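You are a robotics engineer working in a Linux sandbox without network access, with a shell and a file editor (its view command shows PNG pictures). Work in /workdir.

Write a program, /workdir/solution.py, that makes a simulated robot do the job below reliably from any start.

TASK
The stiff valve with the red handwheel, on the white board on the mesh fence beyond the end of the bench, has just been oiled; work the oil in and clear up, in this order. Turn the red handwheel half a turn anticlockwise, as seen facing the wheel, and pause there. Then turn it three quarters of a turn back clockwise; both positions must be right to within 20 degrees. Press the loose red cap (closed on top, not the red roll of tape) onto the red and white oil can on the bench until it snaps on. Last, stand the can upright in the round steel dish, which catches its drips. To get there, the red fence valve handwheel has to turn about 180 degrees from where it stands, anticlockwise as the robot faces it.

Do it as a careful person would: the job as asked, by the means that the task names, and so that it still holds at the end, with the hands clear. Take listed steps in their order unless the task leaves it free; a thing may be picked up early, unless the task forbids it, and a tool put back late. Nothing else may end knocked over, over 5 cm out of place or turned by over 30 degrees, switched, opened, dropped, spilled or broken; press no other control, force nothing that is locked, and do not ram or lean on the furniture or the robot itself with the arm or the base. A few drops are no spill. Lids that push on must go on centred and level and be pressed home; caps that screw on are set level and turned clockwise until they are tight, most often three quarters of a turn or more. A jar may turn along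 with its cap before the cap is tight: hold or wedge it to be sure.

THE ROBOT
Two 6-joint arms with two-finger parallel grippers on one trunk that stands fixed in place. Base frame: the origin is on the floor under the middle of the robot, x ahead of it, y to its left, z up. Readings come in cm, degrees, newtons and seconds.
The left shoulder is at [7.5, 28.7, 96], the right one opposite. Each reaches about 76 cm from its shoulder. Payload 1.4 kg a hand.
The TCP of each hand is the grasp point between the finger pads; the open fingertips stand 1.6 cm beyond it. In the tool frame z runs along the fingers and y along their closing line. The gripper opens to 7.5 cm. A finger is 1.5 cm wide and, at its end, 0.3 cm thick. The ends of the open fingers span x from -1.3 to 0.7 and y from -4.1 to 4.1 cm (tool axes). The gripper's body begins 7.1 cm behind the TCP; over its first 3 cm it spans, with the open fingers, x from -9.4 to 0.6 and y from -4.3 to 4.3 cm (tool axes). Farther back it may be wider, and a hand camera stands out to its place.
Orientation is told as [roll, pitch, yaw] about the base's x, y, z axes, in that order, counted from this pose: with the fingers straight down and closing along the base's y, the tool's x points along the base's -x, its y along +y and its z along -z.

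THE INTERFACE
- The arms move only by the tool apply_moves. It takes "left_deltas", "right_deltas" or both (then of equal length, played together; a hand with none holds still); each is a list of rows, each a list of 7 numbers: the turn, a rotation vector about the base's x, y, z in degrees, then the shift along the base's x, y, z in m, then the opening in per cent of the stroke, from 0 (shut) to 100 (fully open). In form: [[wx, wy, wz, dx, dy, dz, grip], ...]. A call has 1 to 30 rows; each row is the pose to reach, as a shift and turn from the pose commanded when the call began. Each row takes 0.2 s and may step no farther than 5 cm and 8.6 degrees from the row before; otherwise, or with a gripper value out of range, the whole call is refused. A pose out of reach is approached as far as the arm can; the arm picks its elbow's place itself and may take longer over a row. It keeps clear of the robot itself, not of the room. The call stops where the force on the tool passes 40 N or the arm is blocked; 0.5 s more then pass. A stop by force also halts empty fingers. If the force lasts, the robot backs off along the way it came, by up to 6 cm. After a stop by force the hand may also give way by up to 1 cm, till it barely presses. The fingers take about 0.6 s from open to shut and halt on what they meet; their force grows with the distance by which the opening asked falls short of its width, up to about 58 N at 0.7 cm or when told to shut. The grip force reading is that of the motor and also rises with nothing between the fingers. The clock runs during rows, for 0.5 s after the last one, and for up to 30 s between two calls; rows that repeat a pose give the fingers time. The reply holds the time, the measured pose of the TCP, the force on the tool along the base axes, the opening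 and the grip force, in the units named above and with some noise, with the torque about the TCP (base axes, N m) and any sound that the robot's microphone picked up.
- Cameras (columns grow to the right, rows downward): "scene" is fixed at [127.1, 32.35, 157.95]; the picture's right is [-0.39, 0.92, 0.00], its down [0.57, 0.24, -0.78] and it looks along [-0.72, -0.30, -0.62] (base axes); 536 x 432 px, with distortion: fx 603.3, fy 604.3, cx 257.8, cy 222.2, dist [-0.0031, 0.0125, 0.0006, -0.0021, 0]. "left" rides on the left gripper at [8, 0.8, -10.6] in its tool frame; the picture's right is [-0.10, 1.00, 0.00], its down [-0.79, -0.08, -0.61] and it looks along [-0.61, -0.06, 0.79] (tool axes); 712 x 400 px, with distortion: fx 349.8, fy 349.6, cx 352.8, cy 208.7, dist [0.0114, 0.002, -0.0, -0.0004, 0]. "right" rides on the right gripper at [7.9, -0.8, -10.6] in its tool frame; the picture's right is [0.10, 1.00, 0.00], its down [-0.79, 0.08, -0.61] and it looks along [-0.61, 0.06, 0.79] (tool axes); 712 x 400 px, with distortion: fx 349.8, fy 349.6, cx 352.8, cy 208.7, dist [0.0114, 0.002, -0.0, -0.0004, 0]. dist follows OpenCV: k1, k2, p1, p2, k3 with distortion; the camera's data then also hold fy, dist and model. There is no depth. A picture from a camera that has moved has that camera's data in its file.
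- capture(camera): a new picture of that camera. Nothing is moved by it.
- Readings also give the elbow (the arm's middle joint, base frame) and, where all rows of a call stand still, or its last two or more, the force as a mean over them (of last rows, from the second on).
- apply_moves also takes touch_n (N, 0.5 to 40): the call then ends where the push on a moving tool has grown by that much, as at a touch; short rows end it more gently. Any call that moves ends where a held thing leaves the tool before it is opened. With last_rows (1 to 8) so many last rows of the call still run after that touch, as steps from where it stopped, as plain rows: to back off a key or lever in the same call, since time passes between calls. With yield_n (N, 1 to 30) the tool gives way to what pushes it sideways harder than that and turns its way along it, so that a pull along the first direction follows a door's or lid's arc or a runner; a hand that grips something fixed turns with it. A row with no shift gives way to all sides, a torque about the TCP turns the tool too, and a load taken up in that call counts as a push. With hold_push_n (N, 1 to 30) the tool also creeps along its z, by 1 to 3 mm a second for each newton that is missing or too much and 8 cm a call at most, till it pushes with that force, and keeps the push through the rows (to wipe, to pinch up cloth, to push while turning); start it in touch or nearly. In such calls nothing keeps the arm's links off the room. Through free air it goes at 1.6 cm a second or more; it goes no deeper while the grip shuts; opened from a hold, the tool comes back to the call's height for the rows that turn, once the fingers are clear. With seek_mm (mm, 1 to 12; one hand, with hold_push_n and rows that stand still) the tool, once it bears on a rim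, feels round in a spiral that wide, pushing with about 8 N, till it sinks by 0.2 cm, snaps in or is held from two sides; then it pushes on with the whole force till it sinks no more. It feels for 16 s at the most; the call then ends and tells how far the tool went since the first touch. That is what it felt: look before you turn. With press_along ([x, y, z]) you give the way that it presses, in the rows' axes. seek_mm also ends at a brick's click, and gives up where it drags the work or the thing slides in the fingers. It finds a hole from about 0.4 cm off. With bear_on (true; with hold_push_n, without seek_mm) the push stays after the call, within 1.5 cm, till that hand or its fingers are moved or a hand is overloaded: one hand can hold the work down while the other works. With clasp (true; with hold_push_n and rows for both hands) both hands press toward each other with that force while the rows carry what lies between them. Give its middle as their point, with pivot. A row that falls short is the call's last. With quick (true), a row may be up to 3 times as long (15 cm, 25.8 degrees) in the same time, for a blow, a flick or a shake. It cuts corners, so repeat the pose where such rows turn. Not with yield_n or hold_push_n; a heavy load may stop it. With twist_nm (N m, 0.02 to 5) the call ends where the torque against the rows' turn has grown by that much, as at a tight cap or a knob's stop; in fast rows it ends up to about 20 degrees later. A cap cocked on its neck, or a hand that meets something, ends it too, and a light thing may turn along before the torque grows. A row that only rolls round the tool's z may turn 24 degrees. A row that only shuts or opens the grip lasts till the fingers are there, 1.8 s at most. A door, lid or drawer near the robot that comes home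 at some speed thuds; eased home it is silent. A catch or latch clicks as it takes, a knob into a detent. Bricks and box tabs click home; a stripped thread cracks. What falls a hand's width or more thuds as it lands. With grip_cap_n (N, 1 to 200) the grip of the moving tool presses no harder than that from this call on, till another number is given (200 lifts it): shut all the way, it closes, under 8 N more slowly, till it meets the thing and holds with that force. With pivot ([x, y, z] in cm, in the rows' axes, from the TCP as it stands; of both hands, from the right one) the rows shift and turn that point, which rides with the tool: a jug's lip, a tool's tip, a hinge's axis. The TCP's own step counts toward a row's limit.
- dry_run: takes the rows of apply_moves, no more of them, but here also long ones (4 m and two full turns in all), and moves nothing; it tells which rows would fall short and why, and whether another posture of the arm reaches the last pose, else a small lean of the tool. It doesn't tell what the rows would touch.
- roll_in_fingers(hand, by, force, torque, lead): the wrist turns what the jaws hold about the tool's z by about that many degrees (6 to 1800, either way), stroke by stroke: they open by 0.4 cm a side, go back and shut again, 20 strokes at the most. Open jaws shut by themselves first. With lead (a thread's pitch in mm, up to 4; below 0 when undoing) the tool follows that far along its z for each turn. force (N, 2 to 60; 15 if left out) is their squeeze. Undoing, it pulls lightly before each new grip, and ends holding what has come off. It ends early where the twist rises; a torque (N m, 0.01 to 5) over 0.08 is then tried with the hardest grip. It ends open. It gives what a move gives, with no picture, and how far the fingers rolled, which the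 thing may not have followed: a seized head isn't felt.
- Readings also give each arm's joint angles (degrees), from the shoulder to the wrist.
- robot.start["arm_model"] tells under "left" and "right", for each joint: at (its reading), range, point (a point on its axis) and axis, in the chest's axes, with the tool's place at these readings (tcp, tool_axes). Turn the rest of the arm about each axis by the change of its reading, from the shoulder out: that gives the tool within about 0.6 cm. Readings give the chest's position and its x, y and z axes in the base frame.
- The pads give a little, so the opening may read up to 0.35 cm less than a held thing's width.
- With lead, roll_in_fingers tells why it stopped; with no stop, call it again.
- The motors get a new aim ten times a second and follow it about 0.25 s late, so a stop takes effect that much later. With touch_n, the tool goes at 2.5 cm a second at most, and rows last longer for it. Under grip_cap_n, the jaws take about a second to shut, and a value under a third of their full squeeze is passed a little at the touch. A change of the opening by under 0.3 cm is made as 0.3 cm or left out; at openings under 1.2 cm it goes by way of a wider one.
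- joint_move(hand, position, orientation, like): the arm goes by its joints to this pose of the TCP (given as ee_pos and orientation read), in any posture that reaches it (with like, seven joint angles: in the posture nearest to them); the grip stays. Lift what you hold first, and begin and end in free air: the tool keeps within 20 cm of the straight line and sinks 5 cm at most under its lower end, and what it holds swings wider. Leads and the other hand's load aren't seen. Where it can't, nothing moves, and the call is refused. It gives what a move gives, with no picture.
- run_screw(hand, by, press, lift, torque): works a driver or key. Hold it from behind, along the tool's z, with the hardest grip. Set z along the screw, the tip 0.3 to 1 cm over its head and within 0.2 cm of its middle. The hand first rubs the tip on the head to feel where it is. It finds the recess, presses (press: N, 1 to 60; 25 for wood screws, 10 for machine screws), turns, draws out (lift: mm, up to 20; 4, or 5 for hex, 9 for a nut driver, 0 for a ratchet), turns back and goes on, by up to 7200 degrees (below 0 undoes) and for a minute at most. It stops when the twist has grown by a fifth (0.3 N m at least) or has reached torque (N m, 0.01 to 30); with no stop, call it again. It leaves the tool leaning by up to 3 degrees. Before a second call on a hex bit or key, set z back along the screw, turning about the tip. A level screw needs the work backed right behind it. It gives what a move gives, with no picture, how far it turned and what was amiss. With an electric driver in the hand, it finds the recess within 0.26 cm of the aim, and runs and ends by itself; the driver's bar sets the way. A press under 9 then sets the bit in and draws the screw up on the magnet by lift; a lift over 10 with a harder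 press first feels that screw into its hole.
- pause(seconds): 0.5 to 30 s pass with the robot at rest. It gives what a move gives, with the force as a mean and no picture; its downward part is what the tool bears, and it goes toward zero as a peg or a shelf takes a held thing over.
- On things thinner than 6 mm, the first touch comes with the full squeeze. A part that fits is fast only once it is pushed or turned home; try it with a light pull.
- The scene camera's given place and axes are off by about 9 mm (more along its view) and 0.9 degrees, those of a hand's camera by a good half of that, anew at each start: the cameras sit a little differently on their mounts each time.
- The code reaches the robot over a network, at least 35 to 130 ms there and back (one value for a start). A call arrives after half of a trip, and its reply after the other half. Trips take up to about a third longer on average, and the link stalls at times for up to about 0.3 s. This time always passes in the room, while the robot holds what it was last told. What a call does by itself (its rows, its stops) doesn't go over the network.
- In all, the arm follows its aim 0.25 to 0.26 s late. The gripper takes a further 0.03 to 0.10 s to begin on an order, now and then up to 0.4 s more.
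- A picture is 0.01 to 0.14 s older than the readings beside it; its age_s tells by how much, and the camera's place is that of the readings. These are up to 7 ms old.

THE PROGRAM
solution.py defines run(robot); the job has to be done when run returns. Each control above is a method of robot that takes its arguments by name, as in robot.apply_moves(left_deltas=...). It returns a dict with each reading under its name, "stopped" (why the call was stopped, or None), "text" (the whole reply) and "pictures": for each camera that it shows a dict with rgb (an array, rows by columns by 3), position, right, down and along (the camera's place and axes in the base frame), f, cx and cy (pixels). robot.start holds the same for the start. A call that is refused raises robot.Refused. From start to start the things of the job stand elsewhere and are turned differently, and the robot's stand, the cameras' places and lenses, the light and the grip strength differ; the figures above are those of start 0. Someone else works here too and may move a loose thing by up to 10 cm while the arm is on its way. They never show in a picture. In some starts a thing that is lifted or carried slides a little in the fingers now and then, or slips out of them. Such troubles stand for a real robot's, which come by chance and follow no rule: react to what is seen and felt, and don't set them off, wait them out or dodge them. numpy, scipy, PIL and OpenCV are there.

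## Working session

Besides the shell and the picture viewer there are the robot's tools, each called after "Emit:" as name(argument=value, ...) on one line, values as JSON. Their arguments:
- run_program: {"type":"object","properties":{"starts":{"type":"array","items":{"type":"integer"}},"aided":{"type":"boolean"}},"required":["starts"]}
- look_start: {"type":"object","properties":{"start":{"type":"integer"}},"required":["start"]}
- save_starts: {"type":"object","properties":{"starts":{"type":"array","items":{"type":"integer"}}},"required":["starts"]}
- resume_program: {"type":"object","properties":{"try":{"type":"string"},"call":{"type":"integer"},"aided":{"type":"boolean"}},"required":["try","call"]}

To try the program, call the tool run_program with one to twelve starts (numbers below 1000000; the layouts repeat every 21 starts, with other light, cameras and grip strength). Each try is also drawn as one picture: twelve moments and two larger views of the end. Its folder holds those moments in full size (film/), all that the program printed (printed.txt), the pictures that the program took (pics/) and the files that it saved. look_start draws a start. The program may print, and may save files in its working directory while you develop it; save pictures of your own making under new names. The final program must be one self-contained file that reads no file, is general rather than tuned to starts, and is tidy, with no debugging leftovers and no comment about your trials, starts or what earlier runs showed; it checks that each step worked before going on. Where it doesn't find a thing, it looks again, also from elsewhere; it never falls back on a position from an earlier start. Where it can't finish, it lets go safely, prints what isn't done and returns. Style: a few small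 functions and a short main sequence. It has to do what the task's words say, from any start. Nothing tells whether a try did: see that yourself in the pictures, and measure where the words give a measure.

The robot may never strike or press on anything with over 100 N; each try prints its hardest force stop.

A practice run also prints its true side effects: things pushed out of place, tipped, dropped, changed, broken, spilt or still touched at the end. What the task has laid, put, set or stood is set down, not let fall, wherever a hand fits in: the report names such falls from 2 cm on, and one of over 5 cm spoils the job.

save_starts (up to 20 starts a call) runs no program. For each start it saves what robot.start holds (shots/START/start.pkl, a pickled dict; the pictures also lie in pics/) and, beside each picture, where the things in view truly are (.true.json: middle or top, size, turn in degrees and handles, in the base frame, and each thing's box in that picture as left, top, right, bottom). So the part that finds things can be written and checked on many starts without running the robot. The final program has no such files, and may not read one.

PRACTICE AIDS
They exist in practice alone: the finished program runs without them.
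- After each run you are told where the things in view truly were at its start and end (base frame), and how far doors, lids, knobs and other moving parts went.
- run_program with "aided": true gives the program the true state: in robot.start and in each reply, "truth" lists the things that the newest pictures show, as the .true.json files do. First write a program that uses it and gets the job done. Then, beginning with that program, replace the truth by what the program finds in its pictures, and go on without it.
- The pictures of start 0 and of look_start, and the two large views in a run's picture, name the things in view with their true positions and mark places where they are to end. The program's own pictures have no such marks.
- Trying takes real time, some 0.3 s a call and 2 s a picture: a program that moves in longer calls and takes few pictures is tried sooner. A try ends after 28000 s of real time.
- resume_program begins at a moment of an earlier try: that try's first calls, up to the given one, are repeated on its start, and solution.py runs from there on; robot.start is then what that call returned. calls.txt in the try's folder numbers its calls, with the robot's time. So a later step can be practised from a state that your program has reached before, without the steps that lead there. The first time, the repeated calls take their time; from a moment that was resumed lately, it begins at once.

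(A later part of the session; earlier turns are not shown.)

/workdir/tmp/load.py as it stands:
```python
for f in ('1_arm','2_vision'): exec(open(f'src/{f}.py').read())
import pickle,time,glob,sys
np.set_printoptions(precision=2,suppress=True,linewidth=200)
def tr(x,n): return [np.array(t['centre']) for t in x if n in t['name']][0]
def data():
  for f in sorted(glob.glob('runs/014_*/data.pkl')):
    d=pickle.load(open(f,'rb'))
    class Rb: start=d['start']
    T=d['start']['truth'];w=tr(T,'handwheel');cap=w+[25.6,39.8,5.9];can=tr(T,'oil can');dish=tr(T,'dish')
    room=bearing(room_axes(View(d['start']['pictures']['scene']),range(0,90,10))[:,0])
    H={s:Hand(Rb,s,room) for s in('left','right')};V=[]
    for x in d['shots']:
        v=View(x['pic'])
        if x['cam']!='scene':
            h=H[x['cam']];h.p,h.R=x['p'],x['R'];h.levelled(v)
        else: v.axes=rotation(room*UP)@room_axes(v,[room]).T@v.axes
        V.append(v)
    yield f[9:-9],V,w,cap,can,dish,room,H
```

```bash
cd /workdir; cat src/2_vision.py
```

```text
# ---------------------------------------------------------------- pictures

class View:
    """A picture without distortion, with the camera's place and axes (right, down, along)."""

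    def __init__(self, picture):
        self.K = np.array([[picture["f"], 0, picture["cx"]], [0, picture.get("fy", picture["f"]), picture["cy"]], [0, 0, 1]])
        rgb = np.ascontiguousarray(picture["rgb"])
        maps = cv2.initUndistortRectifyMap(self.K, np.array(picture.get("dist", np.zeros(5)), float), None, self.K,
                                           rgb.shape[1::-1], cv2.CV_32FC1)
        self.rgb = cv2.remap(rgb, *maps, cv2.INTER_LINEAR, borderMode=cv2.BORDER_REPLICATE).astype(np.float32)
        self.grey = self.rgb.mean(2)
        self.place = np.array(picture["position"], float)
        self.axes = Rotation.from_matrix(np.c_[picture["right"], picture["down"], picture["along"]]).as_matrix()
        self.hidden = np.ones(self.grey.shape, bool)
        self.hidden[4:-4, 4:-4] = False
        white = np.median(self.rgb[self.grey >= np.median(self.grey)], 0)
        r, g, b = cv2.split(cv2.GaussianBlur(self.rgb, (0, 0), .8) * (white[1] / white))
        self.red = (r - g - 1.5 * np.maximum(g - b, 0)) / (r + 12) > .25

    def pixels(self, points):
        c = (points - self.place) @ (self.axes @ self.K.T)
        return np.clip(c[..., :2] / np.maximum(c[..., 2:], 1e-3), -2000, 2000)

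    def rays(self, pixels):
        return np.insert(np.asarray(pixels, float), 2, 1, -1) @ np.linalg.inv(self.K).T @ self.axes.T

    def on_plane(self, pixels, point, normal=UP):
        rays = self.rays(pixels)
        return self.place + rays * ((point - self.place) @ normal / (rays @ normal))[..., None]

    def covered(self, points):
        """The pixels that the convex body with these corners covers."""
        mask = np.zeros(self.grey.shape, np.uint8)
        cv2.fillConvexPoly(mask, cv2.convexHull(self.pixels(points).round().astype(np.int32)), 1)
        return mask > 0

    def edges(self, blur, hidden=False):
        """For each pixel, the doubled direction of the gradient as a vector no longer than 1."""
        image = cv2.GaussianBlur(np.sqrt(self.rgb + 5), (0, 0), blur)
        gx, gy = cv2.Sobel(image, -1, 1, 0) / 8, cv2.Sobel(image, -1, 0, 1) / 8
        xx, yy, xy = (gx * gx).mean(2), (gy * gy).mean(2), (gx * gy).mean(2)
        scale = cv2.dilate(xx + yy, np.ones((int(2 * blur) * 2 + 1,) * 2)) + (.1 / blur) ** 2
        return np.dstack([xx - yy, 2 * xy]) * (~(self.hidden | hidden) / scale)[..., None]

    def red_blobs(self):
        red = cv2.morphologyEx((self.red & ~self.hidden).astype(np.uint8), cv2.MORPH_OPEN, np.ones((3, 3)))
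        count, labels, stats, _ = cv2.connectedComponentsWithStats(red)
        return [labels == i for i in range(1, count) if stats[i, cv2.CC_STAT_AREA] >= 100]

    def outline(self, blob, skip=(0, 0)):
        """Sub-pixel points on a blob's outer edge, where it isn't hidden and doesn't face along skip."""
        contours = cv2.findContours(blob.astype(np.uint8), cv2.RETR_EXTERNAL, cv2.CHAIN_APPROX_NONE)[0]
        points = max(contours, key=len)[:, 0].astype(float)
        along = np.roll(points, -3, 0) - np.roll(points, 3, 0)
        across = along[:, ::-1] * [-1, 1] / (np.linalg.norm(along, axis=1, keepdims=True) + 1e-6)
        steps = np.arange(-3.5, 3.6, .25)
        probes = points[:, None] + across[:, None] * steps[:, None]
        colours = sample(cv2.GaussianBlur((self.rgb / 64) ** 2.2, (0, 0), .7), probes)
        slope = np.linalg.norm(colours[:, 4:] - colours[:, :-4], axis=2) ** 4 + 1e-15
        points += across * (slope @ steps[2:-2] / slope.sum(1))[:, None]
        return points[(sample(~self.hidden, probes).min(1) > .99) & (across @ skip < .4)]


def sample(image, pixels):
    """The image's values at an n x m array of pixels; 0 outside it."""
    image, pixels = image.astype(np.float32), pixels.astype(np.float32)
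    return np.concatenate([cv2.remap(image, pixels[i:i + 30000], None, cv2.INTER_LINEAR)
                           for i in range(0, len(pixels), 30000)])


def grown(mask, pixels):
    return cv2.dilate(mask.astype(np.uint8), np.ones((2 * pixels + 1,) * 2)) > 0


def grid(middle, half, step):
    ticks = [m + step * np.arange(-int(h / step), int(h / step) + 1) for m, h in zip(middle, half)]
    return np.stack(np.meshgrid(*ticks, indexing="ij"), -1)


def room_axes(view, headings):
    """The three directions that most straight lines of the picture follow, starting from level guesses."""
    lines = cv2.createLineSegmentDetector().detect((255 * (view.grey / 255) ** .6).astype(np.uint8))[0].reshape(-1, 2, 2)
    length = np.linalg.norm(lines[:, 0] - lines[:, 1], axis=1)
    lines, weight = lines[length > 9], np.minimum(length[length > 9], 80)
    normals = np.cross(view.rays(lines[:, 0]), view.rays(lines[:, 1]))
    normals /= np.linalg.norm(normals, axis=1, keepdims=True)

    def refined(axes):
        for width in np.radians([5, 5, 4, 4, 3, 3, 2, 2, 1.5, 1.5, 1, 1, 1]):
            nearest = axes.T[np.abs(normals @ axes).argmin(1)]
            miss, A = (normals * nearest).sum(1), np.cross(nearest, normals)
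            w = weight * np.exp(-.5 * (miss / width) ** 2)
            axes = rotation(np.degrees(np.linalg.solve(A.T @ (A * w[:, None]) + 5 * np.eye(3), -A.T @ (w * miss)))) @ axes
        return w.sum() * (axes[2, 2] > np.cos(np.radians(12))), axes

    return max((refined(rotation(h * UP)) for h in headings), key=lambda fit: fit[0])[1]


def fingertip(grey, guess):
    """The topmost pixel of the dark finger that stands under the guessed pixel."""
    u, v = np.round(guess).astype(int)
    box = cv2.GaussianBlur(grey, (0, 0), .7)[v - 40:v + 75, u - 60:u + 60]
    finger = np.percentile(box[-20:], 20)
    dark = (box < finger + .3 * (np.median(box[:35]) - finger)).astype(np.uint8)
    dark = cv2.morphologyEx(dark, cv2.MORPH_OPEN, cv2.getStructuringElement(cv2.MORPH_ELLIPSE, (5, 5)))
    labels = cv2.connectedComponents(dark)[1]
    y, x = np.nonzero(labels == np.bincount(labels[-20:][dark[-20:] > 0], minlength=2).argmax())
    return (u - 60 + x[y < y.min() + 4].mean(), v - 40 + y.min()) if len(y) else guess


class Hand(Arm):
    """An arm with its camera, whose pictures are levelled by the room's lines and tied to the fingertips."""
    TIPS = np.array([[.65, -3.88, 1.5], [.65, 3.88, 1.5]])
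    FINGER = np.array([(.75, 0, 1.55), (.75, .35, 1.55), (-.3, 0, 1.6), (-1.4, 0, .3), (.9, 0, -6.5),
                       (.9, 2.2, -6.5), (-8, 0, -6.5), (-8, 2.2, -6.5), (-3, 2.9, -4.5)])
    RAIL = np.array([(x, y, z) for x in (.9, -5) for y in (-6, 6) for z in (-6.2, -9)])

    def __init__(self, robot, side, room):
        super().__init__(robot, side)
        self.room = room
        view = View(robot.start["pictures"][side])
        self.backdrops = [view.grey]
        self.tcp_in_camera = (self.p - view.place) @ view.axes
        self.bias = np.zeros(3)  # from where a survey puts things to where this hand finds them
        self.low_down = False  # among the things on the bench
        self.origin = None  # the pose in which it took what it carries

    def holds(self):
        return self.opening == 0 and 6 < self.width < 6.9

    def calibrate(self, view):
        """Finds the TCP from the open fingertips, which alone stay dark in all pictures."""
        self.backdrops.append(view.grey)
        tips = self.p + self.TIPS @ self.R.T
        seen = [fingertip(np.max(self.backdrops, 0), guess) for guess in view.pixels(tips)]
        fit = least_squares(lambda shift: (view.pixels(tips + shift) - seen).ravel(), np.zeros(3))
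        if np.abs(fit.fun).max() < 3.5 and np.linalg.norm(fit.x) < 1.8:
            self.tcp_in_camera = (self.p + fit.x - view.place) @ view.axes

    def look(self):
        return self.levelled(View(self.robot.capture(camera=self.side)["pictures"][self.side]))

    def levelled(self, view):
        if len(self.backdrops) < 4 and self.width > 7.4:
            self.calibrate(view)
        turn = rotation(self.room * UP) @ room_axes(view, self.room + np.array([-4, 0, 4])).T
        if np.linalg.norm(rotvec(turn)) < 12:
            self.slack = self.R.T @ turn @ self.R
        view.tool = self.R @ self.slack
        view.axes = view.tool @ self.R.T @ view.axes
        view.place = self.p - view.axes @ self.tcp_in_camera
        finger = self.FINGER + [0, self.width / 2, 0]
        for part in (finger, finger * [1, -1, 1], self.RAIL):
            view.hidden |= grown(view.covered(self.p + part @ view.tool.T), 4)
        return view


# ---------------------------------------------------------------- finding the things

BENCH = 72.  # height of its top
CAP_HEIGHT, CAP_ON_CAN, CAN_HEIGHT, CAN_RADIUS = 4.6, 15.3, 16.2, 3.3  # CAP_ON_CAN: cap's middle over the can's foot
DISH_HEIGHT, DISH_FLOOR, DISH_RADIUS = 4.2, 1.4, 7.35
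CAP_SHAPE = np.vstack([[r * ahead(a) + (h - CAP_HEIGHT / 2) * UP for a in np.arange(0, 360, 7.5)]
                       for r, h in [(3.3, 0), (3.3, 4.25), (3.2, 4.48), (2.95, 4.57)]])

Wheel = namedtuple("Wheel", "middle axis lobes match")
Cap = namedtuple("Cap", "middle axes match")


def fit_wheel(view, blob, axis):
    """Fits a six-lobed wheel on a level axis; lobes is their angle, anticlockwise as one faces it."""
    edge = view.outline(blob)
    if len(edge) < 40 or (view.rays(edge) @ axis).min() < .25:
        return None
    right = np.cross(axis, UP)
    flat = (view.on_plane(edge, view.place + axis, axis) - view.place) @ (right + 1j * UP)
    slant = flat.mean()

    def misses(x):
        z = flat * x[2] - x[0] - 1j * x[1]
        angle, thickness = 6 * (np.angle(z) - x[3]), .25 * np.abs((z.conj() * slant).real / z)
        return np.abs(z) - thickness - 2.31 * (1 + .081 * np.cos(angle) + .024 * np.cos(2 * angle))

    distance = 2.31 / np.abs(flat - slant).mean()
    start, pixel = [slant.real * distance, slant.imag * distance, distance], distance * (1 + abs(slant) ** 2) / view.K[0, 0]
    fit = min((least_squares(misses, start + [angle], loss="cauchy", f_scale=2 * pixel, max_nfev=30)
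               for angle in np.radians([0, 20, 40])), key=lambda fit: fit.cost)
    x, y, distance, angle = fit.x
    middle = view.place + x * right + y * UP + distance * axis
    close = np.abs(fit.fun) < min(.05 + 1.2 * pixel, .25)
    sectors = set(np.angle(flat * distance - x - 1j * y, deg=True)[close] // 15)
    red_hub = sample(view.red, view.pixels(middle + CAP_SHAPE[None, :48] * .15)).mean()
    return Wheel(middle, axis, np.degrees(angle), len(sectors) / 24 * close.mean() * (red_hub < .7))


def find_wheel(view, axes, base):
    """The red handwheel within an arm's length of base, or None."""
    fits = [fit_wheel(view, blob, axis) for blob in view.red_blobs() for axis in axes]
    fits = [w for w in fits if w and w.match > .45 and np.linalg.norm(w.middle - base) < 80]
    return max(fits, key=lambda w: w.match, default=None)


def fit_cap(view, blob, middle, axes, free, rim=True):
    """Fits the cap to a red blob; free tells which of x, y, z and its two tilts may change.

    Without rim its lower edge is left out, which the can may hide or mirror."""
    edge = view.outline(blob, unit(view.pixels(middle - UP) - view.pixels(middle)) * (not rim))[::2]
    if len(edge) < 12:
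        return None

    def pose(x):
        change = np.zeros(6)
        change[free] = x
        return middle + change[:3], axes @ rotation(change[3:])

    def corners(x):
        at, turned = pose(x)
        return at + CAP_SHAPE @ turned.T

    def misses(x):
        pixels = view.pixels(corners(x))
        hull = pixels[cv2.convexHull(pixels.astype(np.float32), returnPoints=False)[:, 0]]
        out = (np.roll(hull, -1, 0) - hull)[:, ::-1] * [1, -1]
        out /= np.linalg.norm(out, axis=1, keepdims=True) + 1e-9
        return np.r_[(edge @ out.T - (hull * out).sum(1)).max(1), .25 * x]

    x = np.zeros(len(free))
    for scale in (10, 3, 1):
        x = least_squares(misses, x, loss="cauchy", f_scale=scale, max_nfev=20).x
    drawn, lowest = view.covered(corners(x)), corners(x)[:48]
    counted = ~view.hidden & (rim | ~view.covered(np.vstack([lowest - 1.5 * UP, lowest + UP])))
    overlap = (drawn & blob)[counted].sum() / max((drawn | blob)[counted].sum(), 1)
    return Cap(*pose(x), overlap * (np.abs(misses(x)) < 2).mean())


def cap_near(view, middle, axes=np.eye(3), tilts=False):
    """The cap in a close view, about where it is expected, or None."""
    expected = view.covered(middle + CAP_SHAPE @ axes.T)
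    blob = max(view.red_blobs(), key=lambda blob: (blob & expected).sum(), default=None)
    if blob is None or not (blob & expected).any():
        return None
    cap = fit_cap(view, blob, middle, axes, [0, 1, 2, 3, 4] if tilts else [0, 1, 2], rim=tilts)
    return cap if cap and cap.match > .5 else None


def caps_at(view, height):
    """All red blobs that look like an upright cap with its middle at this height."""
    for blob in view.red_blobs():
        middle = view.on_plane(np.argwhere(blob).mean(0)[::-1], height * UP)
        if (middle - view.place) @ view.axes[:, 2] > 8 and np.linalg.norm(middle[:2]) < 95:
            cap = fit_cap(view, blob, middle, np.eye(3), [0, 1])
            if cap and cap.match > .5:
                yield cap


def ring(radius, height, first, last, count):
    """Line pieces of a turned thing: radius, height, angle from the eye's side, and their rates."""
    return lambda eye: [(radius, height, a, 0, 0, 1) for a in np.radians(np.linspace(first, last, count))]


def spokes(radius, height):
    return lambda eye: [(radius, height, a, 1, 0, 0) for a in np.radians(np.arange(0, 360, 30))]


def flanks(profile, step):
    """The pieces of a turned profile's two outlines, for an eye at (distance, height)."""
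    def pieces(eye):
        for (r0, h0), (r1, h1) in zip(profile, profile[1:]):
            count = int(np.hypot(r1 - r0, h1 - h0) / step) + 1
            for t in (np.arange(count) + .5) / count:
                r, h = r0 + (r1 - r0) * t, h0 + (h1 - h0) * t
                cosine = (r + (r0 - r1) / (h1 - h0) * (h - eye[1])) / eye[0]
                angle, shows = np.arccos(np.clip(cosine, -1, 1)), np.abs(cosine) < 1
                yield from ((r, h, side * angle, (r1 - r0) * shows, (h1 - h0) * shows, 0) for side in (-1, 1))
    return pieces


CAN_TOP = [flanks([(3.22, 9), (3.22, 12.5)], .45), flanks([(3.22, 12.5), (3.12, 13), (2.56, 13.95), (1.95, 14.57)], .3),
           ring(3.22, 12.5, -70, 70, 17), ring(3.12, 13, -60, 60, 9), ring(1.53, 14.8, -70, 70, 7), ring(1.31, 14.92, -80, 80, 5)]
CAN_LINES = CAN_TOP + [flanks([(3.25, .5), (3.25, 9)], .7), ring(3.25, .05, -70, 70, 13), ring(3.25, 1.3, -70, 70, 7)]
DISH_LINES = [ring(DISH_RADIUS, 4.15, -175, 175, 36), ring(6.65, .35, 115, 245, 12), spokes(1.5, .3), spokes(2.8, .3)]


def line_pixels(view, lines, feet):
    """Where the lines of a turned thing on each of these feet show, and their directions there."""
    to_eye = view.place - feet
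    eye = np.linalg.norm(to_eye[:, :2], axis=1), to_eye[:, 2]
    r, h, a, dr, dh, da = np.transpose([np.broadcast_arrays(*piece, eye[0])[:6] for line in lines for piece in line(eye)], (1, 2, 0))
    a = a + np.arctan2(to_eye[:, 1:2], to_eye[:, :1])
    c, s = np.cos(a), np.sin(a)
    points = feet[:, None] + np.stack([r * c, r * s, h], -1)
    pixels = view.pixels(points)
    return pixels, view.pixels(points + .01 * np.stack([dr * c - da * s, dr * s + da * c, dh], -1)) - pixels


def line_match(view, edges, lines, feet):
    pixels, along = line_pixels(view, lines, feet)
    along = (along @ [1, 1j]) ** 2
    return -(sample(edges, pixels) @ [1, -1j] * along / (np.abs(along) + 1e-12)).real.mean(1)


def can_match(view, feet):
    """How well the can's lines, and the red band at its foot, fit on each of these feet."""
    band, label, bench = (sample(view.red & ~view.hidden, line_pixels(view, [ring(r, h, -55, 55, 9)], feet)[0]).mean(1)
                          for r, h in ((3.3, .6), (3.3, 3.2), (4.3, 0)))
    return line_match(view, view.edges(1.3), CAN_LINES, feet) * band * (1 - label ** 2) * (1 - bench) - .02


def dish_match(view, feet):
    return line_match(view, view.edges(1.7), DISH_LINES, feet) - .1


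def fused(sightings):
    """One place from (view, place, weight) sightings, each surer across its line of sight than along it."""
    A, b = np.zeros((3, 3)), np.zeros(3)
    for view, place, weight in sightings:
        sight = ahead(bearing(place - view.place))
        trust = weight * (np.eye(3) - .8 * np.outer(sight, sight))
        A, b = A + trust, b + trust @ place
    return np.linalg.solve(A, b)


def locate(views, match, least):
    """The one spot on the bench that the views together support, or None."""
    feet = grid([56, 20, BENCH], [28, 42, 0], .5)[:, :, 0]
    maps = [np.maximum(match(view, feet.reshape(-1, 3)), 0).reshape(feet.shape[:2]) for view in views]
    support = sum(cv2.dilate(m, np.ones((7, 7))) for m in maps)
    best = (support + .3 * cv2.blur(sum(maps), (5, 5))).argmax()
    off = apart(feet, feet.reshape(-1, 3)[best])
    if support.max() < max(least, 1.5 * support[off > 7].max()):
        return None
    near = off < 3
    return fused((view, feet[near][m[near].argmax()], m[near].max()) for view, m in zip(views, maps))


def locate_cap(views, heights):
    """The middle of the upright cap, at one of these heights, or None."""
    seen = [(view, cap.middle, cap.match ** 2) for view in views for height in heights for cap in caps_at(view, height)]
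    groups = [[other for other in seen if np.linalg.norm(other[1] - one[1]) < 4] for one in seen]
    best = max(groups, key=lambda group: sum(weight for _, _, weight in group), default=[])
    return fused(best) if sum(weight for _, _, weight in best) > .5 else None


def bench_edge(views, spot, outward):
    """A point of the first long straight edge that lies this way from a spot on the bench, or None."""
    steps, along = np.arange(4, 30, .25), np.cross(outward, UP)
    points = spot + steps[:, None, None] * outward + np.arange(-8, 8.5, .5)[:, None] * along
    support = 0
    for view in views:
        pixels = view.pixels(points)
        way = ((view.pixels(points + .01 * along) - pixels) @ [1, 1j]) ** 2
        match = -(sample(view.edges(1.3), pixels) @ [1, -1j] * way / (np.abs(way) + 1e-12)).real.mean(1)
        support = support + cv2.dilate(np.maximum(match - .2, 0), np.ones((7, 1)))[:, 0]
    return spot + (steps[support > .5].min() + 1) * outward if support.max() > .5 else None


def bare(views, points):
    """Which of these n x m points of the bench's top show as plain surface in some view."""
    plain = False
    for view in views:
        image = cv2.GaussianBlur(np.log(view.grey + 10), (0, 0), 1.2)
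        busy = np.hypot(cv2.Sobel(image, -1, 1, 0), cv2.Sobel(image, -1, 0, 1)) > .2
        plain = plain | (sample(~grown(busy | view.hidden | view.red, 2), view.pixels(points)) > .9)
    return plain


def can_near(view, foot, within):
    """The can's foot, from its top in a close view, or None."""
    per_pixel, red = np.linalg.norm(foot + 13 * UP - view.place) / view.K[0, 0], grown(view.red, 3)
    for blur, half, step in ((3, within, 4 * per_pixel), (1.5, 8 * per_pixel, 1.6 * per_pixel), (1, 2.4 * per_pixel, .6 * per_pixel)):
        feet = grid(foot, [half] * 3, step).reshape(-1, 3)
        match = line_match(view, view.edges(blur, red), CAN_TOP, feet)
        foot = feet[match.argmax()]
    return foot if match.max() > .3 else None
```

```bash
cd /workdir; cat src/3_job.py
```

```text
# ---------------------------------------------------------------- the workplace

LOOKOUTS = {  # TCP, heading and dip of poses from which a hand's camera sees the fence or the bench
    "fence": [([30, -26, 96], -35, 80), ([28, -30, 92], -50, 65), ([30, -22, 92], -20, 68)],
    "left": [([32, 26, 106], -12, 70), ([42, 36, 104], -30, 72), ([40, 14, 106], 5, 76)],
    "right": [([35, -10, 105], 50, 60), ([50, -14, 103], 70, 66), ([32, -8, 103], 35, 64)],
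}


def lookout(hand, name, turn=0):
    p, heading, dip = LOOKOUTS[name][turn % len(LOOKOUTS[name])]
    hand.swing(np.array(p, float), leaning(heading, dip))


class Cell:
    """The two hands, and where the cap's middle and the feet of can and dish were last seen."""

    def __init__(self, robot):
        self.robot = robot
        self.room = bearing(room_axes(View(robot.start["pictures"]["scene"]), range(0, 90, 10))[:, 0])
        self.directions = [ahead(self.room + turn) for turn in (0, 90, 180, 270)]
        self.left, self.right = self.hands = [Hand(robot, side, self.room) for side in ("left", "right")]
        self.cap = self.can = self.dish = None
        self.edges = []  # of the bench: a point and the way out
        self.marks = [180, 180 - 270]  # the wheel's angles still to be reached, anticlockwise from where it stood
        self.turned, self.lobes, self.stroke = 0., None, 0.

    def views(self):
        scene = View(self.robot.capture(camera="scene")["pictures"]["scene"])
        scene.axes = rotation(self.room * UP) @ room_axes(scene, [self.room]).T @ scene.axes
        return [scene] + [hand.look() for hand in self.hands]

    def find(self, name, views):
        if name == "cap":
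            return locate_cap(views, [BENCH + CAP_HEIGHT / 2, BENCH + CAP_ON_CAN])
        return locate(views, can_match, .12) if name == "can" else locate(views, dish_match, .2)

    def survey(self, *names):
        """Looks from one pair of lookouts after another till it has seen all these things."""
        views = []
        for turn in range(3):
            for hand in self.hands:
                lookout(hand, hand.side, turn)
            views += self.views()
            found = {name: self.find(name, views) for name in names}
            missing = [name for name in names if found[name] is None]
            if not missing:
                vars(self).update(found)
                return views
        raise Failed(f"the {missing[0]} is not to be seen")

    def moved(self, *names):
        """Looks without moving; notes and tells if one of these things is seen somewhere else."""
        views = self.views()
        for name in names:
            place = self.find(name, views)
            if place is not None and apart(place, getattr(self, name)) > 2.5:
                setattr(self, name, place)
                return True
        return False

    def measure_bench(self, views):
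        spot = np.r_[self.cap[:2], BENCH]
        edges = [(bench_edge(views, spot, way), way) for way in self.directions if way @ spot < -20]
        self.edges = [edge for edge in edges if edge[0] is not None] or self.edges


# ---------------------------------------------------------------- the valve

def wheel_pose(wheel, roll, back=0.):
    """The tool at the wheel, rolled clockwise about its axis; it comes from above, as the arm can't hold it level."""
    R = rotation(wheel.axis * (roll - 12)) @ leaning(bearing(wheel.axis), 43)
    return wheel.middle + R @ [.3, 0, .8 - back], R


def roll_about(hand, wheel, first, last):
    hand.through([wheel_pose(wheel, roll) for roll in np.linspace(first, last, 2 + int(abs(last - first) / 5))])


def see_wheel(hand, wheel):
    for _ in range(3):
        seen = find_wheel(hand.look(), [wheel.axis], hand.base)
        if seen and np.linalg.norm(seen.middle - wheel.middle) < 7:
            return seen
        hand.slide(hand.pose()[0] - hand.R[:, 2])
    raise Failed("the handwheel is lost from sight")


def approach_wheel(cell):
    hand = cell.right
    for turn in range(3):
        lookout(hand, "fence", turn)
        wheel = find_wheel(hand.look(), cell.directions, hand.base)
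        if wheel:
            break
    else:
        raise Failed("the handwheel is not to be seen")
    hand.swing(wheel_pose(wheel, 0, 10)[0] + 10 * UP, leaning(bearing(wheel.axis), 58))
    for back in (9, 4):
        hand.place(*wheel_pose(wheel, 0, back), within=.5)
        wheel = see_wheel(hand, wheel)
    hand.place(*wheel_pose(wheel, 0), within=.3)
    return wheel


def stroke_wheel(hand, wheel, stroke):
    roll_about(hand, wheel, 0, stroke / 2)
    hand.settle(.3)
    hand.grip(0)
    end = -stroke / 2 if 4.4 < hand.width < 5.6 else stroke / 2
    roll_about(hand, wheel, stroke / 2, end)
    hand.grip(100)
    roll_about(hand, wheel, end, 0)


def turn_wheel(cell, wheel, mark):
    """Turns the wheel to this angle in strokes short enough to follow its lobes."""
    for _ in range(16):
        wheel = see_wheel(cell.right, wheel)
        if cell.lobes is not None:
            cell.turned += (wheel.lobes - cell.lobes - .55 * cell.stroke + 30) % 60 - 30 + .55 * cell.stroke
        cell.lobes, cell.stroke, left = wheel.lobes, 0., mark - cell.turned
        if abs(left) < 5:
            return wheel
        cell.stroke = left / np.ceil(abs(left) / 50) + 2 * np.sign(left)
        stroke_wheel(cell.right, wheel, cell.stroke)
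    raise Failed("the handwheel doesn't follow the hand")


def work_valve(cell):
    hand, wheel = cell.right, approach_wheel(cell)
    try:
        while cell.marks:
            wheel = turn_wheel(cell, wheel, cell.marks[0])
            hand.read(cell.robot.pause(seconds=3))
            cell.marks.pop(0)
    finally:
        hand.grip(100)
        hand.slide(*wheel_pose(wheel, 0, 9))
        hand.slide(wheel_pose(wheel, 0, 10)[0] + 12 * UP, leaning(bearing(wheel.axis), 58))
    return True


# ---------------------------------------------------------------- grasping

def box(low, high):
    return np.stack(np.meshgrid(*[np.linspace(a, b, 2 + int((b - a) / 2)) for a, b in zip(low, high)]), -1).reshape(-1, 3)


HAND_SHAPE = np.vstack([box((-1.3, -4.3, -1), (.7, 4.3, 1.6)), box((-4, -5.3, -4), (.8, 5.3, -1)),
                        box((-8, -6.3, -7), (.9, 6.3, -4)), box((-9.4, -4.3, -26), (.6, 4.3, -7)),
                        box((0, -2, -15), (6, 2, -12)),
                        [(x, y, z) for x, z in ((9.7, -9.3), (6.3, -11.9), (11.1, -11.2), (7.8, -13.8)) for y in (-3, 0, 3)]])
Grasp = namedtuple("Grasp", "heading dip offset")  # offset: from the thing's middle to the TCP
CAP_GRIPS = [(height, dip) for height in (.4, .9, 1.4) for dip in range(50, 7, -3)]
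PRESS_GRIPS = [(.5, dip) for dip in range(60, 29, -3)]
CAPPED_GRIPS = [(-4, dip) for dip in (25, 21, 17)]  # heights count from where the cap's middle is or will be
UNCAPPED_GRIPS = [(-4, dip) for dip in range(47, 28, -3)]
HIGH = BENCH + 23  # a hand this high passes over everything


def clearance(cell, points, posts):
    """The gap between these points and the bench or the posts (foot, radius, height)."""
    gaps = points[:, 2] - BENCH
    for spot, outward in cell.edges:
        gaps = np.maximum(gaps, (points - spot) @ outward - .7)
    for foot, radius, height in posts:
        gaps = np.minimum(gaps, np.maximum(apart(points, foot) - radius - 1.3, points[:, 2] - foot[2] - height - .5))
    return gaps.min()


def plan_grasp(cell, hand, middle, grips, posts=(), spare=.8, headings=None):
    """The best of these grips that is clear of the bench and the posts and in reach with some to spare, or None."""
    options, straight = [], bearing(middle - hand.base)
    for heading in headings or straight + np.arange(-30, 41, 10):
        way = ahead(heading)
        for height, dip in grips:
            R, offset = leaning(heading, dip), height * UP - .3 * way
            points = middle + offset + HAND_SHAPE @ R.T
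            gap = clearance(cell, np.vstack([points, points - 4 * way + .5 * UP]), posts)
            if gap > .5:
                options.append((min(gap, 2) + dip / 8 - abs(heading - straight) / 25 - height, Grasp(heading, dip, offset)))
    for _, grasp in sorted(options, key=lambda option: -option[0]):
        p, way = middle + grasp.offset, ahead(grasp.heading)
        stations = p + spare * ahead(straight), p + spare * ahead(straight) + 2 * UP, p - 4 * way, np.r_[(p - 4 * way)[:2], HIGH]
        if all(hand.joints(station, leaning(grasp.heading, grasp.dip)) is not None for station in stations):
            return grasp
    return None


def see_cap(hand, middle, way, R):
    """The cap's middle, as the hand finds it from close behind."""
    hand.place(middle - 5.8 * way + 3 * UP, R, within=.3)
    cap = cap_near(hand.look(), middle)
    if cap is None or np.linalg.norm(cap.middle - middle) > 4:
        raise Failed("the cap is not where it was")
    hand.bias += (cap.middle - middle) * [1, 1, 0]
    return cap.middle


def see_can(hand, middle, way, R):
    """Where the cap's middle belongs on the uncapped can, as the hand finds it from behind and above."""
    hand.place(middle - 8 * way + 4 * UP, R, within=.3)
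    foot = can_near(hand.look(), middle - CAP_ON_CAN * UP, 2.2)
    if foot is None:
        raise Failed("the can is not where it was")
    return foot + CAP_ON_CAN * UP


def take(cell, hand, middle, grasp, grips, see, watched):
    """Comes down behind a thing, moves in by sight and grips it."""
    if grasp is None:
        raise Failed(f"the {hand.side} hand can't get there")
    way, R, height = ahead(grasp.heading), leaning(grasp.heading, grasp.dip), middle[2]
    hand.swing(np.r_[(middle - 5 * way)[:2], HIGH], R)
    if cell.moved(*watched):
        raise Failed("things have been moved")
    hand.low_down = True
    middle = see(hand, middle, way, R)
    grips = [grip for grip in grips if grip[1] <= grasp.dip]
    grasp = plan_grasp(cell, hand, np.r_[middle[:2], height], grips, spare=.3, headings=[grasp.heading])
    if grasp is None:
        raise Failed(f"the {hand.side} hand can't get there")
    R = leaning(grasp.heading, grasp.dip)
    hand.place(middle + grasp.offset - 4 * way + .5 * UP, R, within=.2)
    hand.place(middle + grasp.offset, R, speed=1)
    hand.grip(0, force=45)
    if not hand.holds():
        raise Failed("the grip missed")
    hand.origin = hand.pose()


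def bear_down(hand, force, done=lambda: False):
    """Lowers the hand step by step till what it holds bears on something with this force."""
    p, R = hand.pose()
    while hand.push < force and not done():
        height = hand.p[2]
        goal = hand.solve(np.r_[p[:2], height], R @ hand.slack.T, hand.goal)[0]
        hand.trim = hand.trim + .3 * (goal - hand.q)
        hand.follow([goal], speed=1)
        hand.push += np.interp(height - hand.p[2], [.1, .5, 1], [max(.7, hand.push / 5), 0, -.5])
        if hand.p[2] < p[2] - 12 or apart(hand.p, p) > 1.5:
            raise Failed("nothing firm is felt underneath")


def set_down(hand):
    bear_down(hand, 2.5)
    withdraw(hand)


def withdraw(hand):
    """Opens the hand, draws it back and raises it over everything on the bench."""
    if hand.push:
        hand.push, hand.trim = 0., np.zeros(6)
        hand.follow([hand.q])
    hand.grip(100)
    p, R = hand.pose()
    p = p - 6 * R[:, 2]
    hand.slide(p, speed=1.5)
    hand.slide(p + max(HIGH - p[2], 0) * UP)
    hand.low_down, hand.origin = False, None


# ---------------------------------------------------------------- the can

def lift_can(cell, grips, see, height):
    hand, middle = cell.left, cell.can + CAP_ON_CAN * UP + cell.left.bias
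    grasp = plan_grasp(cell, hand, middle, grips, [(cell.dish, DISH_RADIUS, DISH_HEIGHT)])
    take(cell, hand, middle, grasp, grips, see, ["can"])
    p = hand.pose()[0]
    hand.push = -2.5
    hand.place(p + 1.5 * UP, within=.4, speed=1)
    hand.place(p + height * UP, within=.4, speed=1.5)
    if not hand.holds():
        raise Failed("the can has slipped out")


def carry_can(cell, foot):
    """Moves the left hand's can, upright, till its foot is here."""
    hand, (p, R) = cell.left, cell.left.origin
    heading = bearing(foot - hand.base)
    hand.place(foot + hand.bias + (p[2] - BENCH) * UP - .3 * ahead(heading),
               rotation((heading - bearing(R[:, 2])) * UP) @ R, within=.4)
    if not hand.holds():
        raise Failed("the can has slipped out")


def free_spots(cell, views):
    """Bare places on the bench that the can could be moved to, the nearest first."""
    spots = grid(cell.can, [18, 18, 0], 1.5).reshape(-1, 3)
    discs = spots[:, None] + [r * ahead(a) for r in (1.5, 3, 4.3) for a in range(0, 360, 20)]
    free = (bare(views, discs) | (apart(discs, cell.can) < CAN_RADIUS + 1.5)).mean(1) > .93
    free &= (apart(spots, cell.dish) > 13) & (apart(spots, cell.cap) > 10) & (apart(spots, cell.can) > 3)
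    for spot, outward in cell.edges:
        free &= (spot - spots) @ outward > 5.5
    for t in np.arange(.2, 1, .2):
        between = cell.can + t * (spots - cell.can)
        free &= (apart(between, cell.dish) > 12) & (apart(between, cell.cap) > min(8, apart(cell.can, cell.cap)))
    return sorted(spots[free & (apart(spots, cell.left.base) < 66)], key=lambda spot: apart(spot, cell.can))


# ---------------------------------------------------------------- the cap

def plan_capping(cell, views):
    """A hand, its grasp of the cap, and the spot that the can must first be moved to, if any."""
    spots = [None] + free_spots(cell, views)[:150]
    for (flattest, spare), hand in product([(32, .8), (26, .8), (8, .8), (8, -.2), (8, -1.2)], cell.hands):
        cap, grips = cell.cap + hand.bias, [grip for grip in CAP_GRIPS if grip[1] >= flattest]
        if plan_grasp(cell, hand, cap, grips, spare=spare) is None:
            continue
        for spot in spots[:1] + spots[1::3]:
            can, radius = (cell.can, CAN_RADIUS) if spot is None else (spot, CAN_RADIUS + 1.8)
            can, way = can + hand.bias, bearing(can - hand.base)
            dips = {dip for dip in range(8, 51, 3) if all(
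                hand.joints(can + spare * ahead(way) + height * UP, leaning(way, dip)) is not None for height in (15.5, 21))}
            posts = [(can, radius, CAN_HEIGHT), (cell.dish, DISH_RADIUS, DISH_HEIGHT)]
            grasp = plan_grasp(cell, hand, cap, [grip for grip in grips if grip[1] in dips], posts, spare)
            if grasp:
                return hand, grasp, spot
    raise Failed("no hand can get at the cap")


def cap_in_hand(hand, view, held, tilts):
    """The gripped cap in the tool's axes, starting from how it was held before."""
    if not hand.holds():
        raise Failed("the cap has slipped out")
    cap = cap_near(view, hand.p + view.tool @ held.middle, view.tool @ held.axes, tilts)
    if cap is None or cap.match < .75:
        return held
    return Cap(view.tool.T @ (cap.middle - hand.p), view.tool.T @ cap.axes, cap.match)


def cap_pose(hand, held, middle):
    """The tool pose that holds the cap level with its middle here."""
    R = hand.pose()[1]
    R = rotation(np.degrees(np.cross(R @ held.axes[:, 2], UP))) @ R
    R = rotation((bearing(middle - hand.base) - bearing(R[:, 2])) * UP) @ R
    return middle - R @ held.middle, R


def seat_cap(cell, hand):
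    """Carries the gripped cap over the can and lowers it on, centred and level."""
    p, R = hand.pose()
    hand.slide(p + 2 * UP)
    hand.slide(np.r_[(p - 4 * ahead(bearing(R[:, 2])))[:2], HIGH])
    held = cap_in_hand(hand, hand.look(), Cap(R.T @ [0, 0, -.9], R.T, 0), tilts=True)
    sighting = 14 - 12 * np.arcsin(R[2, 2])  # the height from which the can shows under the cap
    for _ in range(3):
        can = cell.can + hand.bias
        behind = can - 10 * ahead(bearing(can - hand.base))
        hand.slide(*cap_pose(hand, held, behind + 22 * UP))
        if not cell.moved("can"):
            break
    hand.place(*cap_pose(hand, held, behind + sighting * UP), within=.5)
    can = can_near(hand.look(), can, 2.2)
    if can is None:
        raise Failed("the can is not where it was")
    hand.slide(*cap_pose(hand, held, behind + 21 * UP))
    hand.place(*cap_pose(hand, held, can + 21 * UP), within=.4)
    held = cap_in_hand(hand, hand.look(), held, tilts=True)
    hand.place(*cap_pose(hand, held, can + 17.8 * UP), speed=1.2)
    view = hand.look()
    held, seen = cap_in_hand(hand, view, held, tilts=False), can_near(view, can, .5)
    can = can if seen is None else seen
    hand.place(*cap_pose(hand, held, can + 17 * UP))
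    bear_down(hand, 4)
    if abs(hand.p[2] - cap_pose(hand, held, can + CAP_ON_CAN * UP)[0][2]) > 1.2:
        raise Failed("the cap doesn't sit on the can")


def press(hand):
    """Pushes harder and harder, till the cap is heard to snap on or the wrist can do no more."""
    hand.origin = None
    with suppress(Failed):
        bear_down(hand, 25, done=lambda: "snap" in hand.heard)
    withdraw(hand)
    return "snap" in hand.heard


# ---------------------------------------------------------------- the steps: each tells whether its end is reached

def cap_can(cell):
    if any("snap" in hand.heard for hand in cell.hands):
        return True
    views, hand = cell.survey("cap", "can", "dish"), cell.left
    if cell.cap[2] > BENCH + 10:
        cap = cell.cap + hand.bias
        take(cell, hand, cap, plan_grasp(cell, hand, cap, PRESS_GRIPS), PRESS_GRIPS, see_cap, ["can"])
    else:
        cell.measure_bench(views)
        hand, grasp, spot = plan_capping(cell, views)
        if spot is not None:
            lift_can(cell, UNCAPPED_GRIPS, see_can, 2.5)
            carry_can(cell, spot + 2.5 * UP)
            set_down(cell.left)
            return False
        take(cell, hand, cell.cap + hand.bias, grasp, CAP_GRIPS, see_cap, ["cap", "can"])
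        seat_cap(cell, hand)
    return press(hand)


def stand_in_dish(cell):
    cell.survey("cap", "dish")
    if cell.cap[2] < BENCH + 10:
        raise Failed("the cap has come off")
    cell.can = cell.cap - CAP_ON_CAN * UP
    if apart(cell.can, cell.dish) < 4:
        return True
    lift_can(cell, CAPPED_GRIPS, see_cap, 8)
    hand = cell.left
    cap = cap_near(hand.look(), hand.p + 4 * UP)
    if cap is None or cap.middle[2] < hand.p[2] + 2.5:
        raise Failed("the can has slid in the fingers")
    for _ in range(3):
        carry_can(cell, cell.dish + 8 * UP)
        if not cell.moved("dish"):
            break
    set_down(hand)
    return False


def put_back(hand):
    """Stands what the hand carries where it was taken from."""
    p, R = hand.origin
    way = ahead(bearing(R[:, 2]))
    if apart(hand.p, p) > 2:
        hand.push, hand.trim = min(hand.push, 0), np.zeros(6)
        hand.slide(np.r_[hand.pose()[0][:2], HIGH - 2])
        hand.slide(np.r_[(p - 4 * way)[:2], HIGH - 2], R)
        hand.place(p - way + 7 * UP, within=.4)
    set_down(hand)


def let_go(cell):
    """Frees both hands and takes them away from the things on the bench."""
    for hand in cell.hands:
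        try:
            if hand.holds() and hand.origin:
                put_back(hand)
            elif hand.low_down:
                withdraw(hand)
        except Failed as why:
            print(f"The {hand.side} hand is not clear: {why}.")


def persist(cell, step):
    for _ in range(8):
        try:
            if step(cell):
                return True
        except Failed as why:
            print(f"Starting over: {why}.")
            let_go(cell)
    return False


def run(robot):
    cell = Cell(robot)
    steps = [("turning the handwheel", work_valve), ("capping the can", cap_can), ("standing the can in the dish", stand_in_dish)]
    for done, (_, step) in enumerate(steps):
        if not persist(cell, step):
            print("Not done:", ", ".join(name for name, _ in steps[done:]))
            return
    print("All done.")
```

```bash
cd /workdir; cat src/hooks.py; cat src/novalve.py; cat tmp/views.py; cat tmp/lay.py; python3 tmp/lay.py
```

```text
# ---- practice hooks
import pickle, functools, traceback
np.set_printoptions(precision=2, suppress=True, linewidth=220)
LOG = open("log.txt", "w"); MOV = open("moves.txt", "w"); STATE = dict(truth={}, n=0, t=0, views=[])
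def log(*a): print("%6.1f" % STATE["t"], *a, file=LOG, flush=True)
def note(reply):
    STATE["t"] = reply.get("time_s", STATE["t"])
    for l in reply.get("text", "").split("\n"):
        if l.startswith(("heard", "stopped")): log("   !!", l[:90])
    for t in reply.get("truth") or []:
        k = {"lid": "cap", "penetrating oil can": "can", "steel parts dish": "dish", "red fence valve handwheel": "wheel"}.get(t["name"])
        if k: STATE["truth"][k] = t
def T(*ks): return " ".join(f"{k}={STATE['truth'][k]['centre']}" + (f"@{STATE['truth'][k]['now']}" if k == "wheel" else "") for k in ks if k in STATE["truth"])
class Spy:
    def __init__(s, robot): s.r = robot; s.start = robot.start; s.Refused = robot.Refused; note(robot.start)
    def __getattr__(s, k):
        def call(**a):
            r = getattr(s.r, k)(**a); note(r); STATE["n"] += 1
            if k == "apply_moves":
                sd = "left" if "left_deltas" in a else "right"; h = STATE.get(sd)
                print(STATE["n"], STATE["t"], sd[0], len(a[sd + "_deltas"]), r[sd + "_ee_pos"], "w", r[sd + "_grip_width"], "g", r[sd + "_grip_force"], "F", np.round(r[sd + "_contact_force"]), "push %.1f" % (h.push if h else 0), T("cap", "can"), *[l for l in r["text"].split("\n") if l.startswith(("heard", "stopped"))], file=MOV, flush=True)
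            return r
        return call
def short(x):
    if isinstance(x, Grasp): return f"Grasp(h{x.heading:.0f} dip{x.dip} z{x.offset[2]})"
    if isinstance(x, Arm): return x.side
    if isinstance(x, Cap): return f"Cap({x.middle} tilt{x.axes[:2,2]*57.3} m{x.match:.2f})"
    if isinstance(x, Wheel): return f"Wheel({x.middle} {x.lobes%60:.1f} m{x.match:.2f})"
    if isinstance(x, tuple): return "(" + ", ".join(map(short, x)) + ")"
    if isinstance(x, list): return f"[{len(x)}]"
    if isinstance(x, np.ndarray) and x.size > 9: return "."
    if isinstance(x, float): return "%.2f" % x
    return str(x)[:60] if isinstance(x, (np.ndarray, str, bool, int, type(None), np.bool_)) else "."
def trace(owner, name, *truths):
    f = owner[name] if isinstance(owner, dict) else getattr(owner, name)
    @functools.wraps(f)
    def g(*a, **k):
        try: r = f(*a, **k)
        except Exception as e:
            log(f"#{STATE['n']}", name, "RAISED", repr(e)[:150]); raise
        h = next((x for x in a if isinstance(x, Arm)), None)
        log(f"#{STATE['n']}", name, *[x for x in a if isinstance(x, str)], "->", short(r), f"| {h.side[0]} p{h.p} w{h.width} F{h.force.round()} push{h.push:.0f}" if h else "", "|", T(*truths)); return r
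    owner.__setitem__(name, g) if isinstance(owner, dict) else setattr(owner, name, g)
G = globals()
for n, ts in dict(see_wheel=["wheel"], turn_wheel=["wheel"], cap_near=["cap"], can_near=["can"], plan_capping=[], lift_can=['can'], set_down=['can','dish'], take=["cap", "can"], bear_down=["cap", "can"], carry_can=["can", "dish"],
                  press=["cap", "can"], withdraw=["cap", "can"], seat_cap=["cap", "can"], bench_edge=[], **G.get("EXTRA", {})).items():
    if n in G: trace(G, n, *ts)
trace(Cell, "find", "cap", "can", "dish"); trace(Arm, "grip", "cap", "can")
_look = Hand.look
def look(s):
    STATE[s.side] = s
    v = _look(s); STATE["views"].append(dict(n=STATE["n"], side=s.side, rgb=v.rgb.astype(np.uint8), K=v.K, place=v.place, axes=v.axes, hidden=np.packbits(v.hidden), tool=v.tool, p=s.p, width=s.width, truth=dict(STATE["truth"])))
    return v
Hand.look = look
_run = run
def run(robot):
    try: _run(Spy(robot))
    except Exception: traceback.print_exc(limit=-4)
    pickle.dump(STATE["views"], open("views.pkl", "wb"))

def work_valve(cell):
    lookout(cell.right, "fence"); cell.right.look(); return True
exec(open('tmp/load.py').read())
def views(run):
    out=[]
    for d in pickle.load(open(f'runs/{run}/views.pkl','rb')):
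        K=d['K'];v=View(dict(f=K[0,0],fy=K[1,1],cx=K[0,2],cy=K[1,2],rgb=d['rgb'],position=d['place'],right=d['axes'][:,0],down=d['axes'][:,1],along=d['axes'][:,2]))
        v.hidden=np.unpackbits(d['hidden'])[:v.grey.size].reshape(v.grey.shape)>0;vars(v).update({k:d[k] for k in('n','side','tool','p','width','truth')});out.append(v)
    return out
def show(vs,n=3,sc=.8,marks=None):
    ims=[]
    for i,v in enumerate(vs):
        im=(255*(v.rgb[...,::-1]/255)**.7).astype(np.uint8).copy()
        for q in getattr(v,'marks',[]): cv2.circle(im,tuple((q*16).round().astype(int)),20,(0,255,0),-1,cv2.LINE_AA,4)
        im=cv2.resize(im,None,fx=sc,fy=sc,interpolation=cv2.INTER_AREA);cv2.putText(im,f'#{v.n} {v.side}',(4,14),0,.5,(0,255,255),1);ims.append(im)
    while len(ims)%n: ims.append(ims[0]*0)
    cv2.imwrite('tmp/m.png',np.vstack([np.hstack(ims[i:i+n]) for i in range(0,len(ims),n)]))
import json,glob,numpy as np
for s in range(21):
    T={}
    for f in glob.glob(f'shots/{s}/pics/*.true.json')+glob.glob(f'shots/{s+21}/pics/*.true.json'):
        t=json.load(open(f)); t=t['things'] if isinstance(t,dict) else t
        for x in t: T.setdefault(x['name'],x)
    g=lambda n:[np.array(v.get('centre',v.get('top')))[:2] for k,v in T.items() if n in k][0]
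    w=g('handwheel');cap=w+[25.6,39.8];can=g('oil can');d=g('dish')
    rl=lambda p:np.linalg.norm(p-[6,30]);rr=lambda p:np.linalg.norm(p-[6,-30])
    u=np.array([-1,1])/2**.5;n=np.array([1,1])/2**.5
    print(s,'cap',cap.round(1),'L%.0f R%.0f'%(rl(cap),rr(cap)),'can',can,'L%.0f R%.0f'%(rl(can),rr(can)),'u,n %.1f %.1f'%((can-cap)@u,(can-cap)@n),'dish',d,'L%.0f'%rl(d),'u,n %.1f %.1f'%((d-cap)@u,(d-cap)@n),'can-dish %.1f'%np.linalg.norm(d-can))
print([(k,v.get('centre'),v.get('size')) for k,v in T.items()],cap)
0 cap [70.1 -2.1] L72 R70 can [57.3  8.3] L56 R64 u,n 16.4 -1.7 dish [47.7 17.3] L44 u,n 29.6 -2.1 can-dish 13.2
1 cap [70.1 12. ] L67 R77 can [64.4 31.3] L58 R85 u,n 17.7 9.6 dish [45.7 33.7] L40 u,n 32.6 -1.9 can-dish 18.9
2 cap [66.5  1.4] L67 R68 can [57.2 11.1] L55 R66 u,n 13.4 0.3 dish [52.8 28.3] L47 u,n 28.7 9.3 can-dish 17.8
3 cap [70.1  5. ] L69 R73 can [60.5 15.5] L56 R71 u,n 14.2 0.6 dish [48.2 31.2] L42 u,n 34.0 3.0 can-dish 19.9
4 cap [70.1  5. ] L69 R73 can [65.1 11.2] L62 R72 u,n 7.9 0.8 dish [53.1 36.3] L48 u,n 34.2 10.1 can-dish 27.8
5 cap [70.1 12. ] L67 R77 can [62.3 26.4] L56 R80 u,n 15.7 4.7 dish [51.9 43.6] L48 u,n 35.2 9.5 can-dish 20.1
6 cap [66.5  8.5] L64 R72 can [60.5 15.8] L56 R71 u,n 9.4 0.9 dish [48.8 25.9] L43 u,n 24.8 -0.2 can-dish 15.5
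7 cap [70.1 12. ] L67 R77 can [60.7 22.6] L55 R76 u,n 14.1 0.8 dish [50.7 36.3] L45 u,n 30.9 3.5 can-dish 17.0
8 cap [70.1 12. ] L67 R77 can [63.3 24.8] L58 R79 u,n 13.9 4.2 dish [57.1 37.6] L52 u,n 27.3 8.9 can-dish 14.2
9 cap [66.5  1.4] L67 R68 can [53.  16.8] L49 R66 u,n 20.4 1.3 dish [46.2 30.4] L40 u,n 34.9 6.2 can-dish 15.2
10 cap [66.5  8.5] L64 R72 can [48.8 20.8] L44 R66 u,n 21.2 -3.8 dish [49.6 41.6] L45 u,n 35.4 11.5 can-dish 20.8
11 cap [70.1  5. ] L69 R73 can [64.4 12. ] L61 R72 u,n 9.0 0.9 dish [54.6 35.8] L49 u,n 32.7 10.8 can-dish 25.7
12 cap [66.5  1.4] L67 R68 can [60.2 13.1] L57 R69 u,n 12.7 3.8 dish [62.5 32. ] L57 u,n 24.5 18.8 can-dish 19.0
13 cap [66.5  1.4] L67 R68 can [57.  19.2] L52 R71 u,n 19.3 5.9 dish [47.  32.2] L41 u,n 35.6 8.0 can-dish 16.4
14 cap [66.5  8.5] L64 R72 can [61.2 15.2] L57 R71 u,n 8.5 1.0 dish [50.3 29.9] L44 u,n 26.6 3.7 can-dish 18.3
15 cap [70.1  5. ] L69 R73 can [57.6 21.8] L52 R73 u,n 20.7 3.0 dish [62.7 36.3] L57 u,n 27.4 16.9 can-dish 15.4
16 cap [70.1  5. ] L69 R73 can [56.6 13.6] L53 R67 u,n 15.6 -3.5 dish [53.3 34.4] L48 u,n 32.7 8.9 can-dish 21.1
17 cap [73.6  1.4] L73 R75 can [65.3 12. ] L62 R73 u,n 13.4 1.6 dish [51.7 26.8] L46 u,n 33.4 2.5 can-dish 20.1
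18 cap [73.6  1.4] L73 R75 can [62.4 16.1] L58 R73 u,n 18.3 2.5 dish [54.  31.7] L48 u,n 35.3 7.6 can-dish 17.7
19 cap [66.5  8.5] L64 R72 can [60.  20.1] L55 R74 u,n 12.8 3.6 dish [43.6 31.6] L38 u,n 32.5 0.1 can-dish 20.0
20 cap [70.1  5. ] L69 R73 can [64.4 11.9] L61 R72 u,n 8.9 0.8 dish [57.7 33.4] L52 u,n 28.8 11.3 can-dish 22.5
[('red fence valve handwheel', [44.5, -34.8, 68.4], None), ('penetrating oil can', [64.4, 11.9, 80.1], [6.6, 6.6, 16.2]), ('steel parts dish', [57.7, 33.4, 74.1], [15.0, 14.6, 4.2]), ('red tie tab', [56.1, -36.6, 76.9], None)] [70.1  5. ]
```

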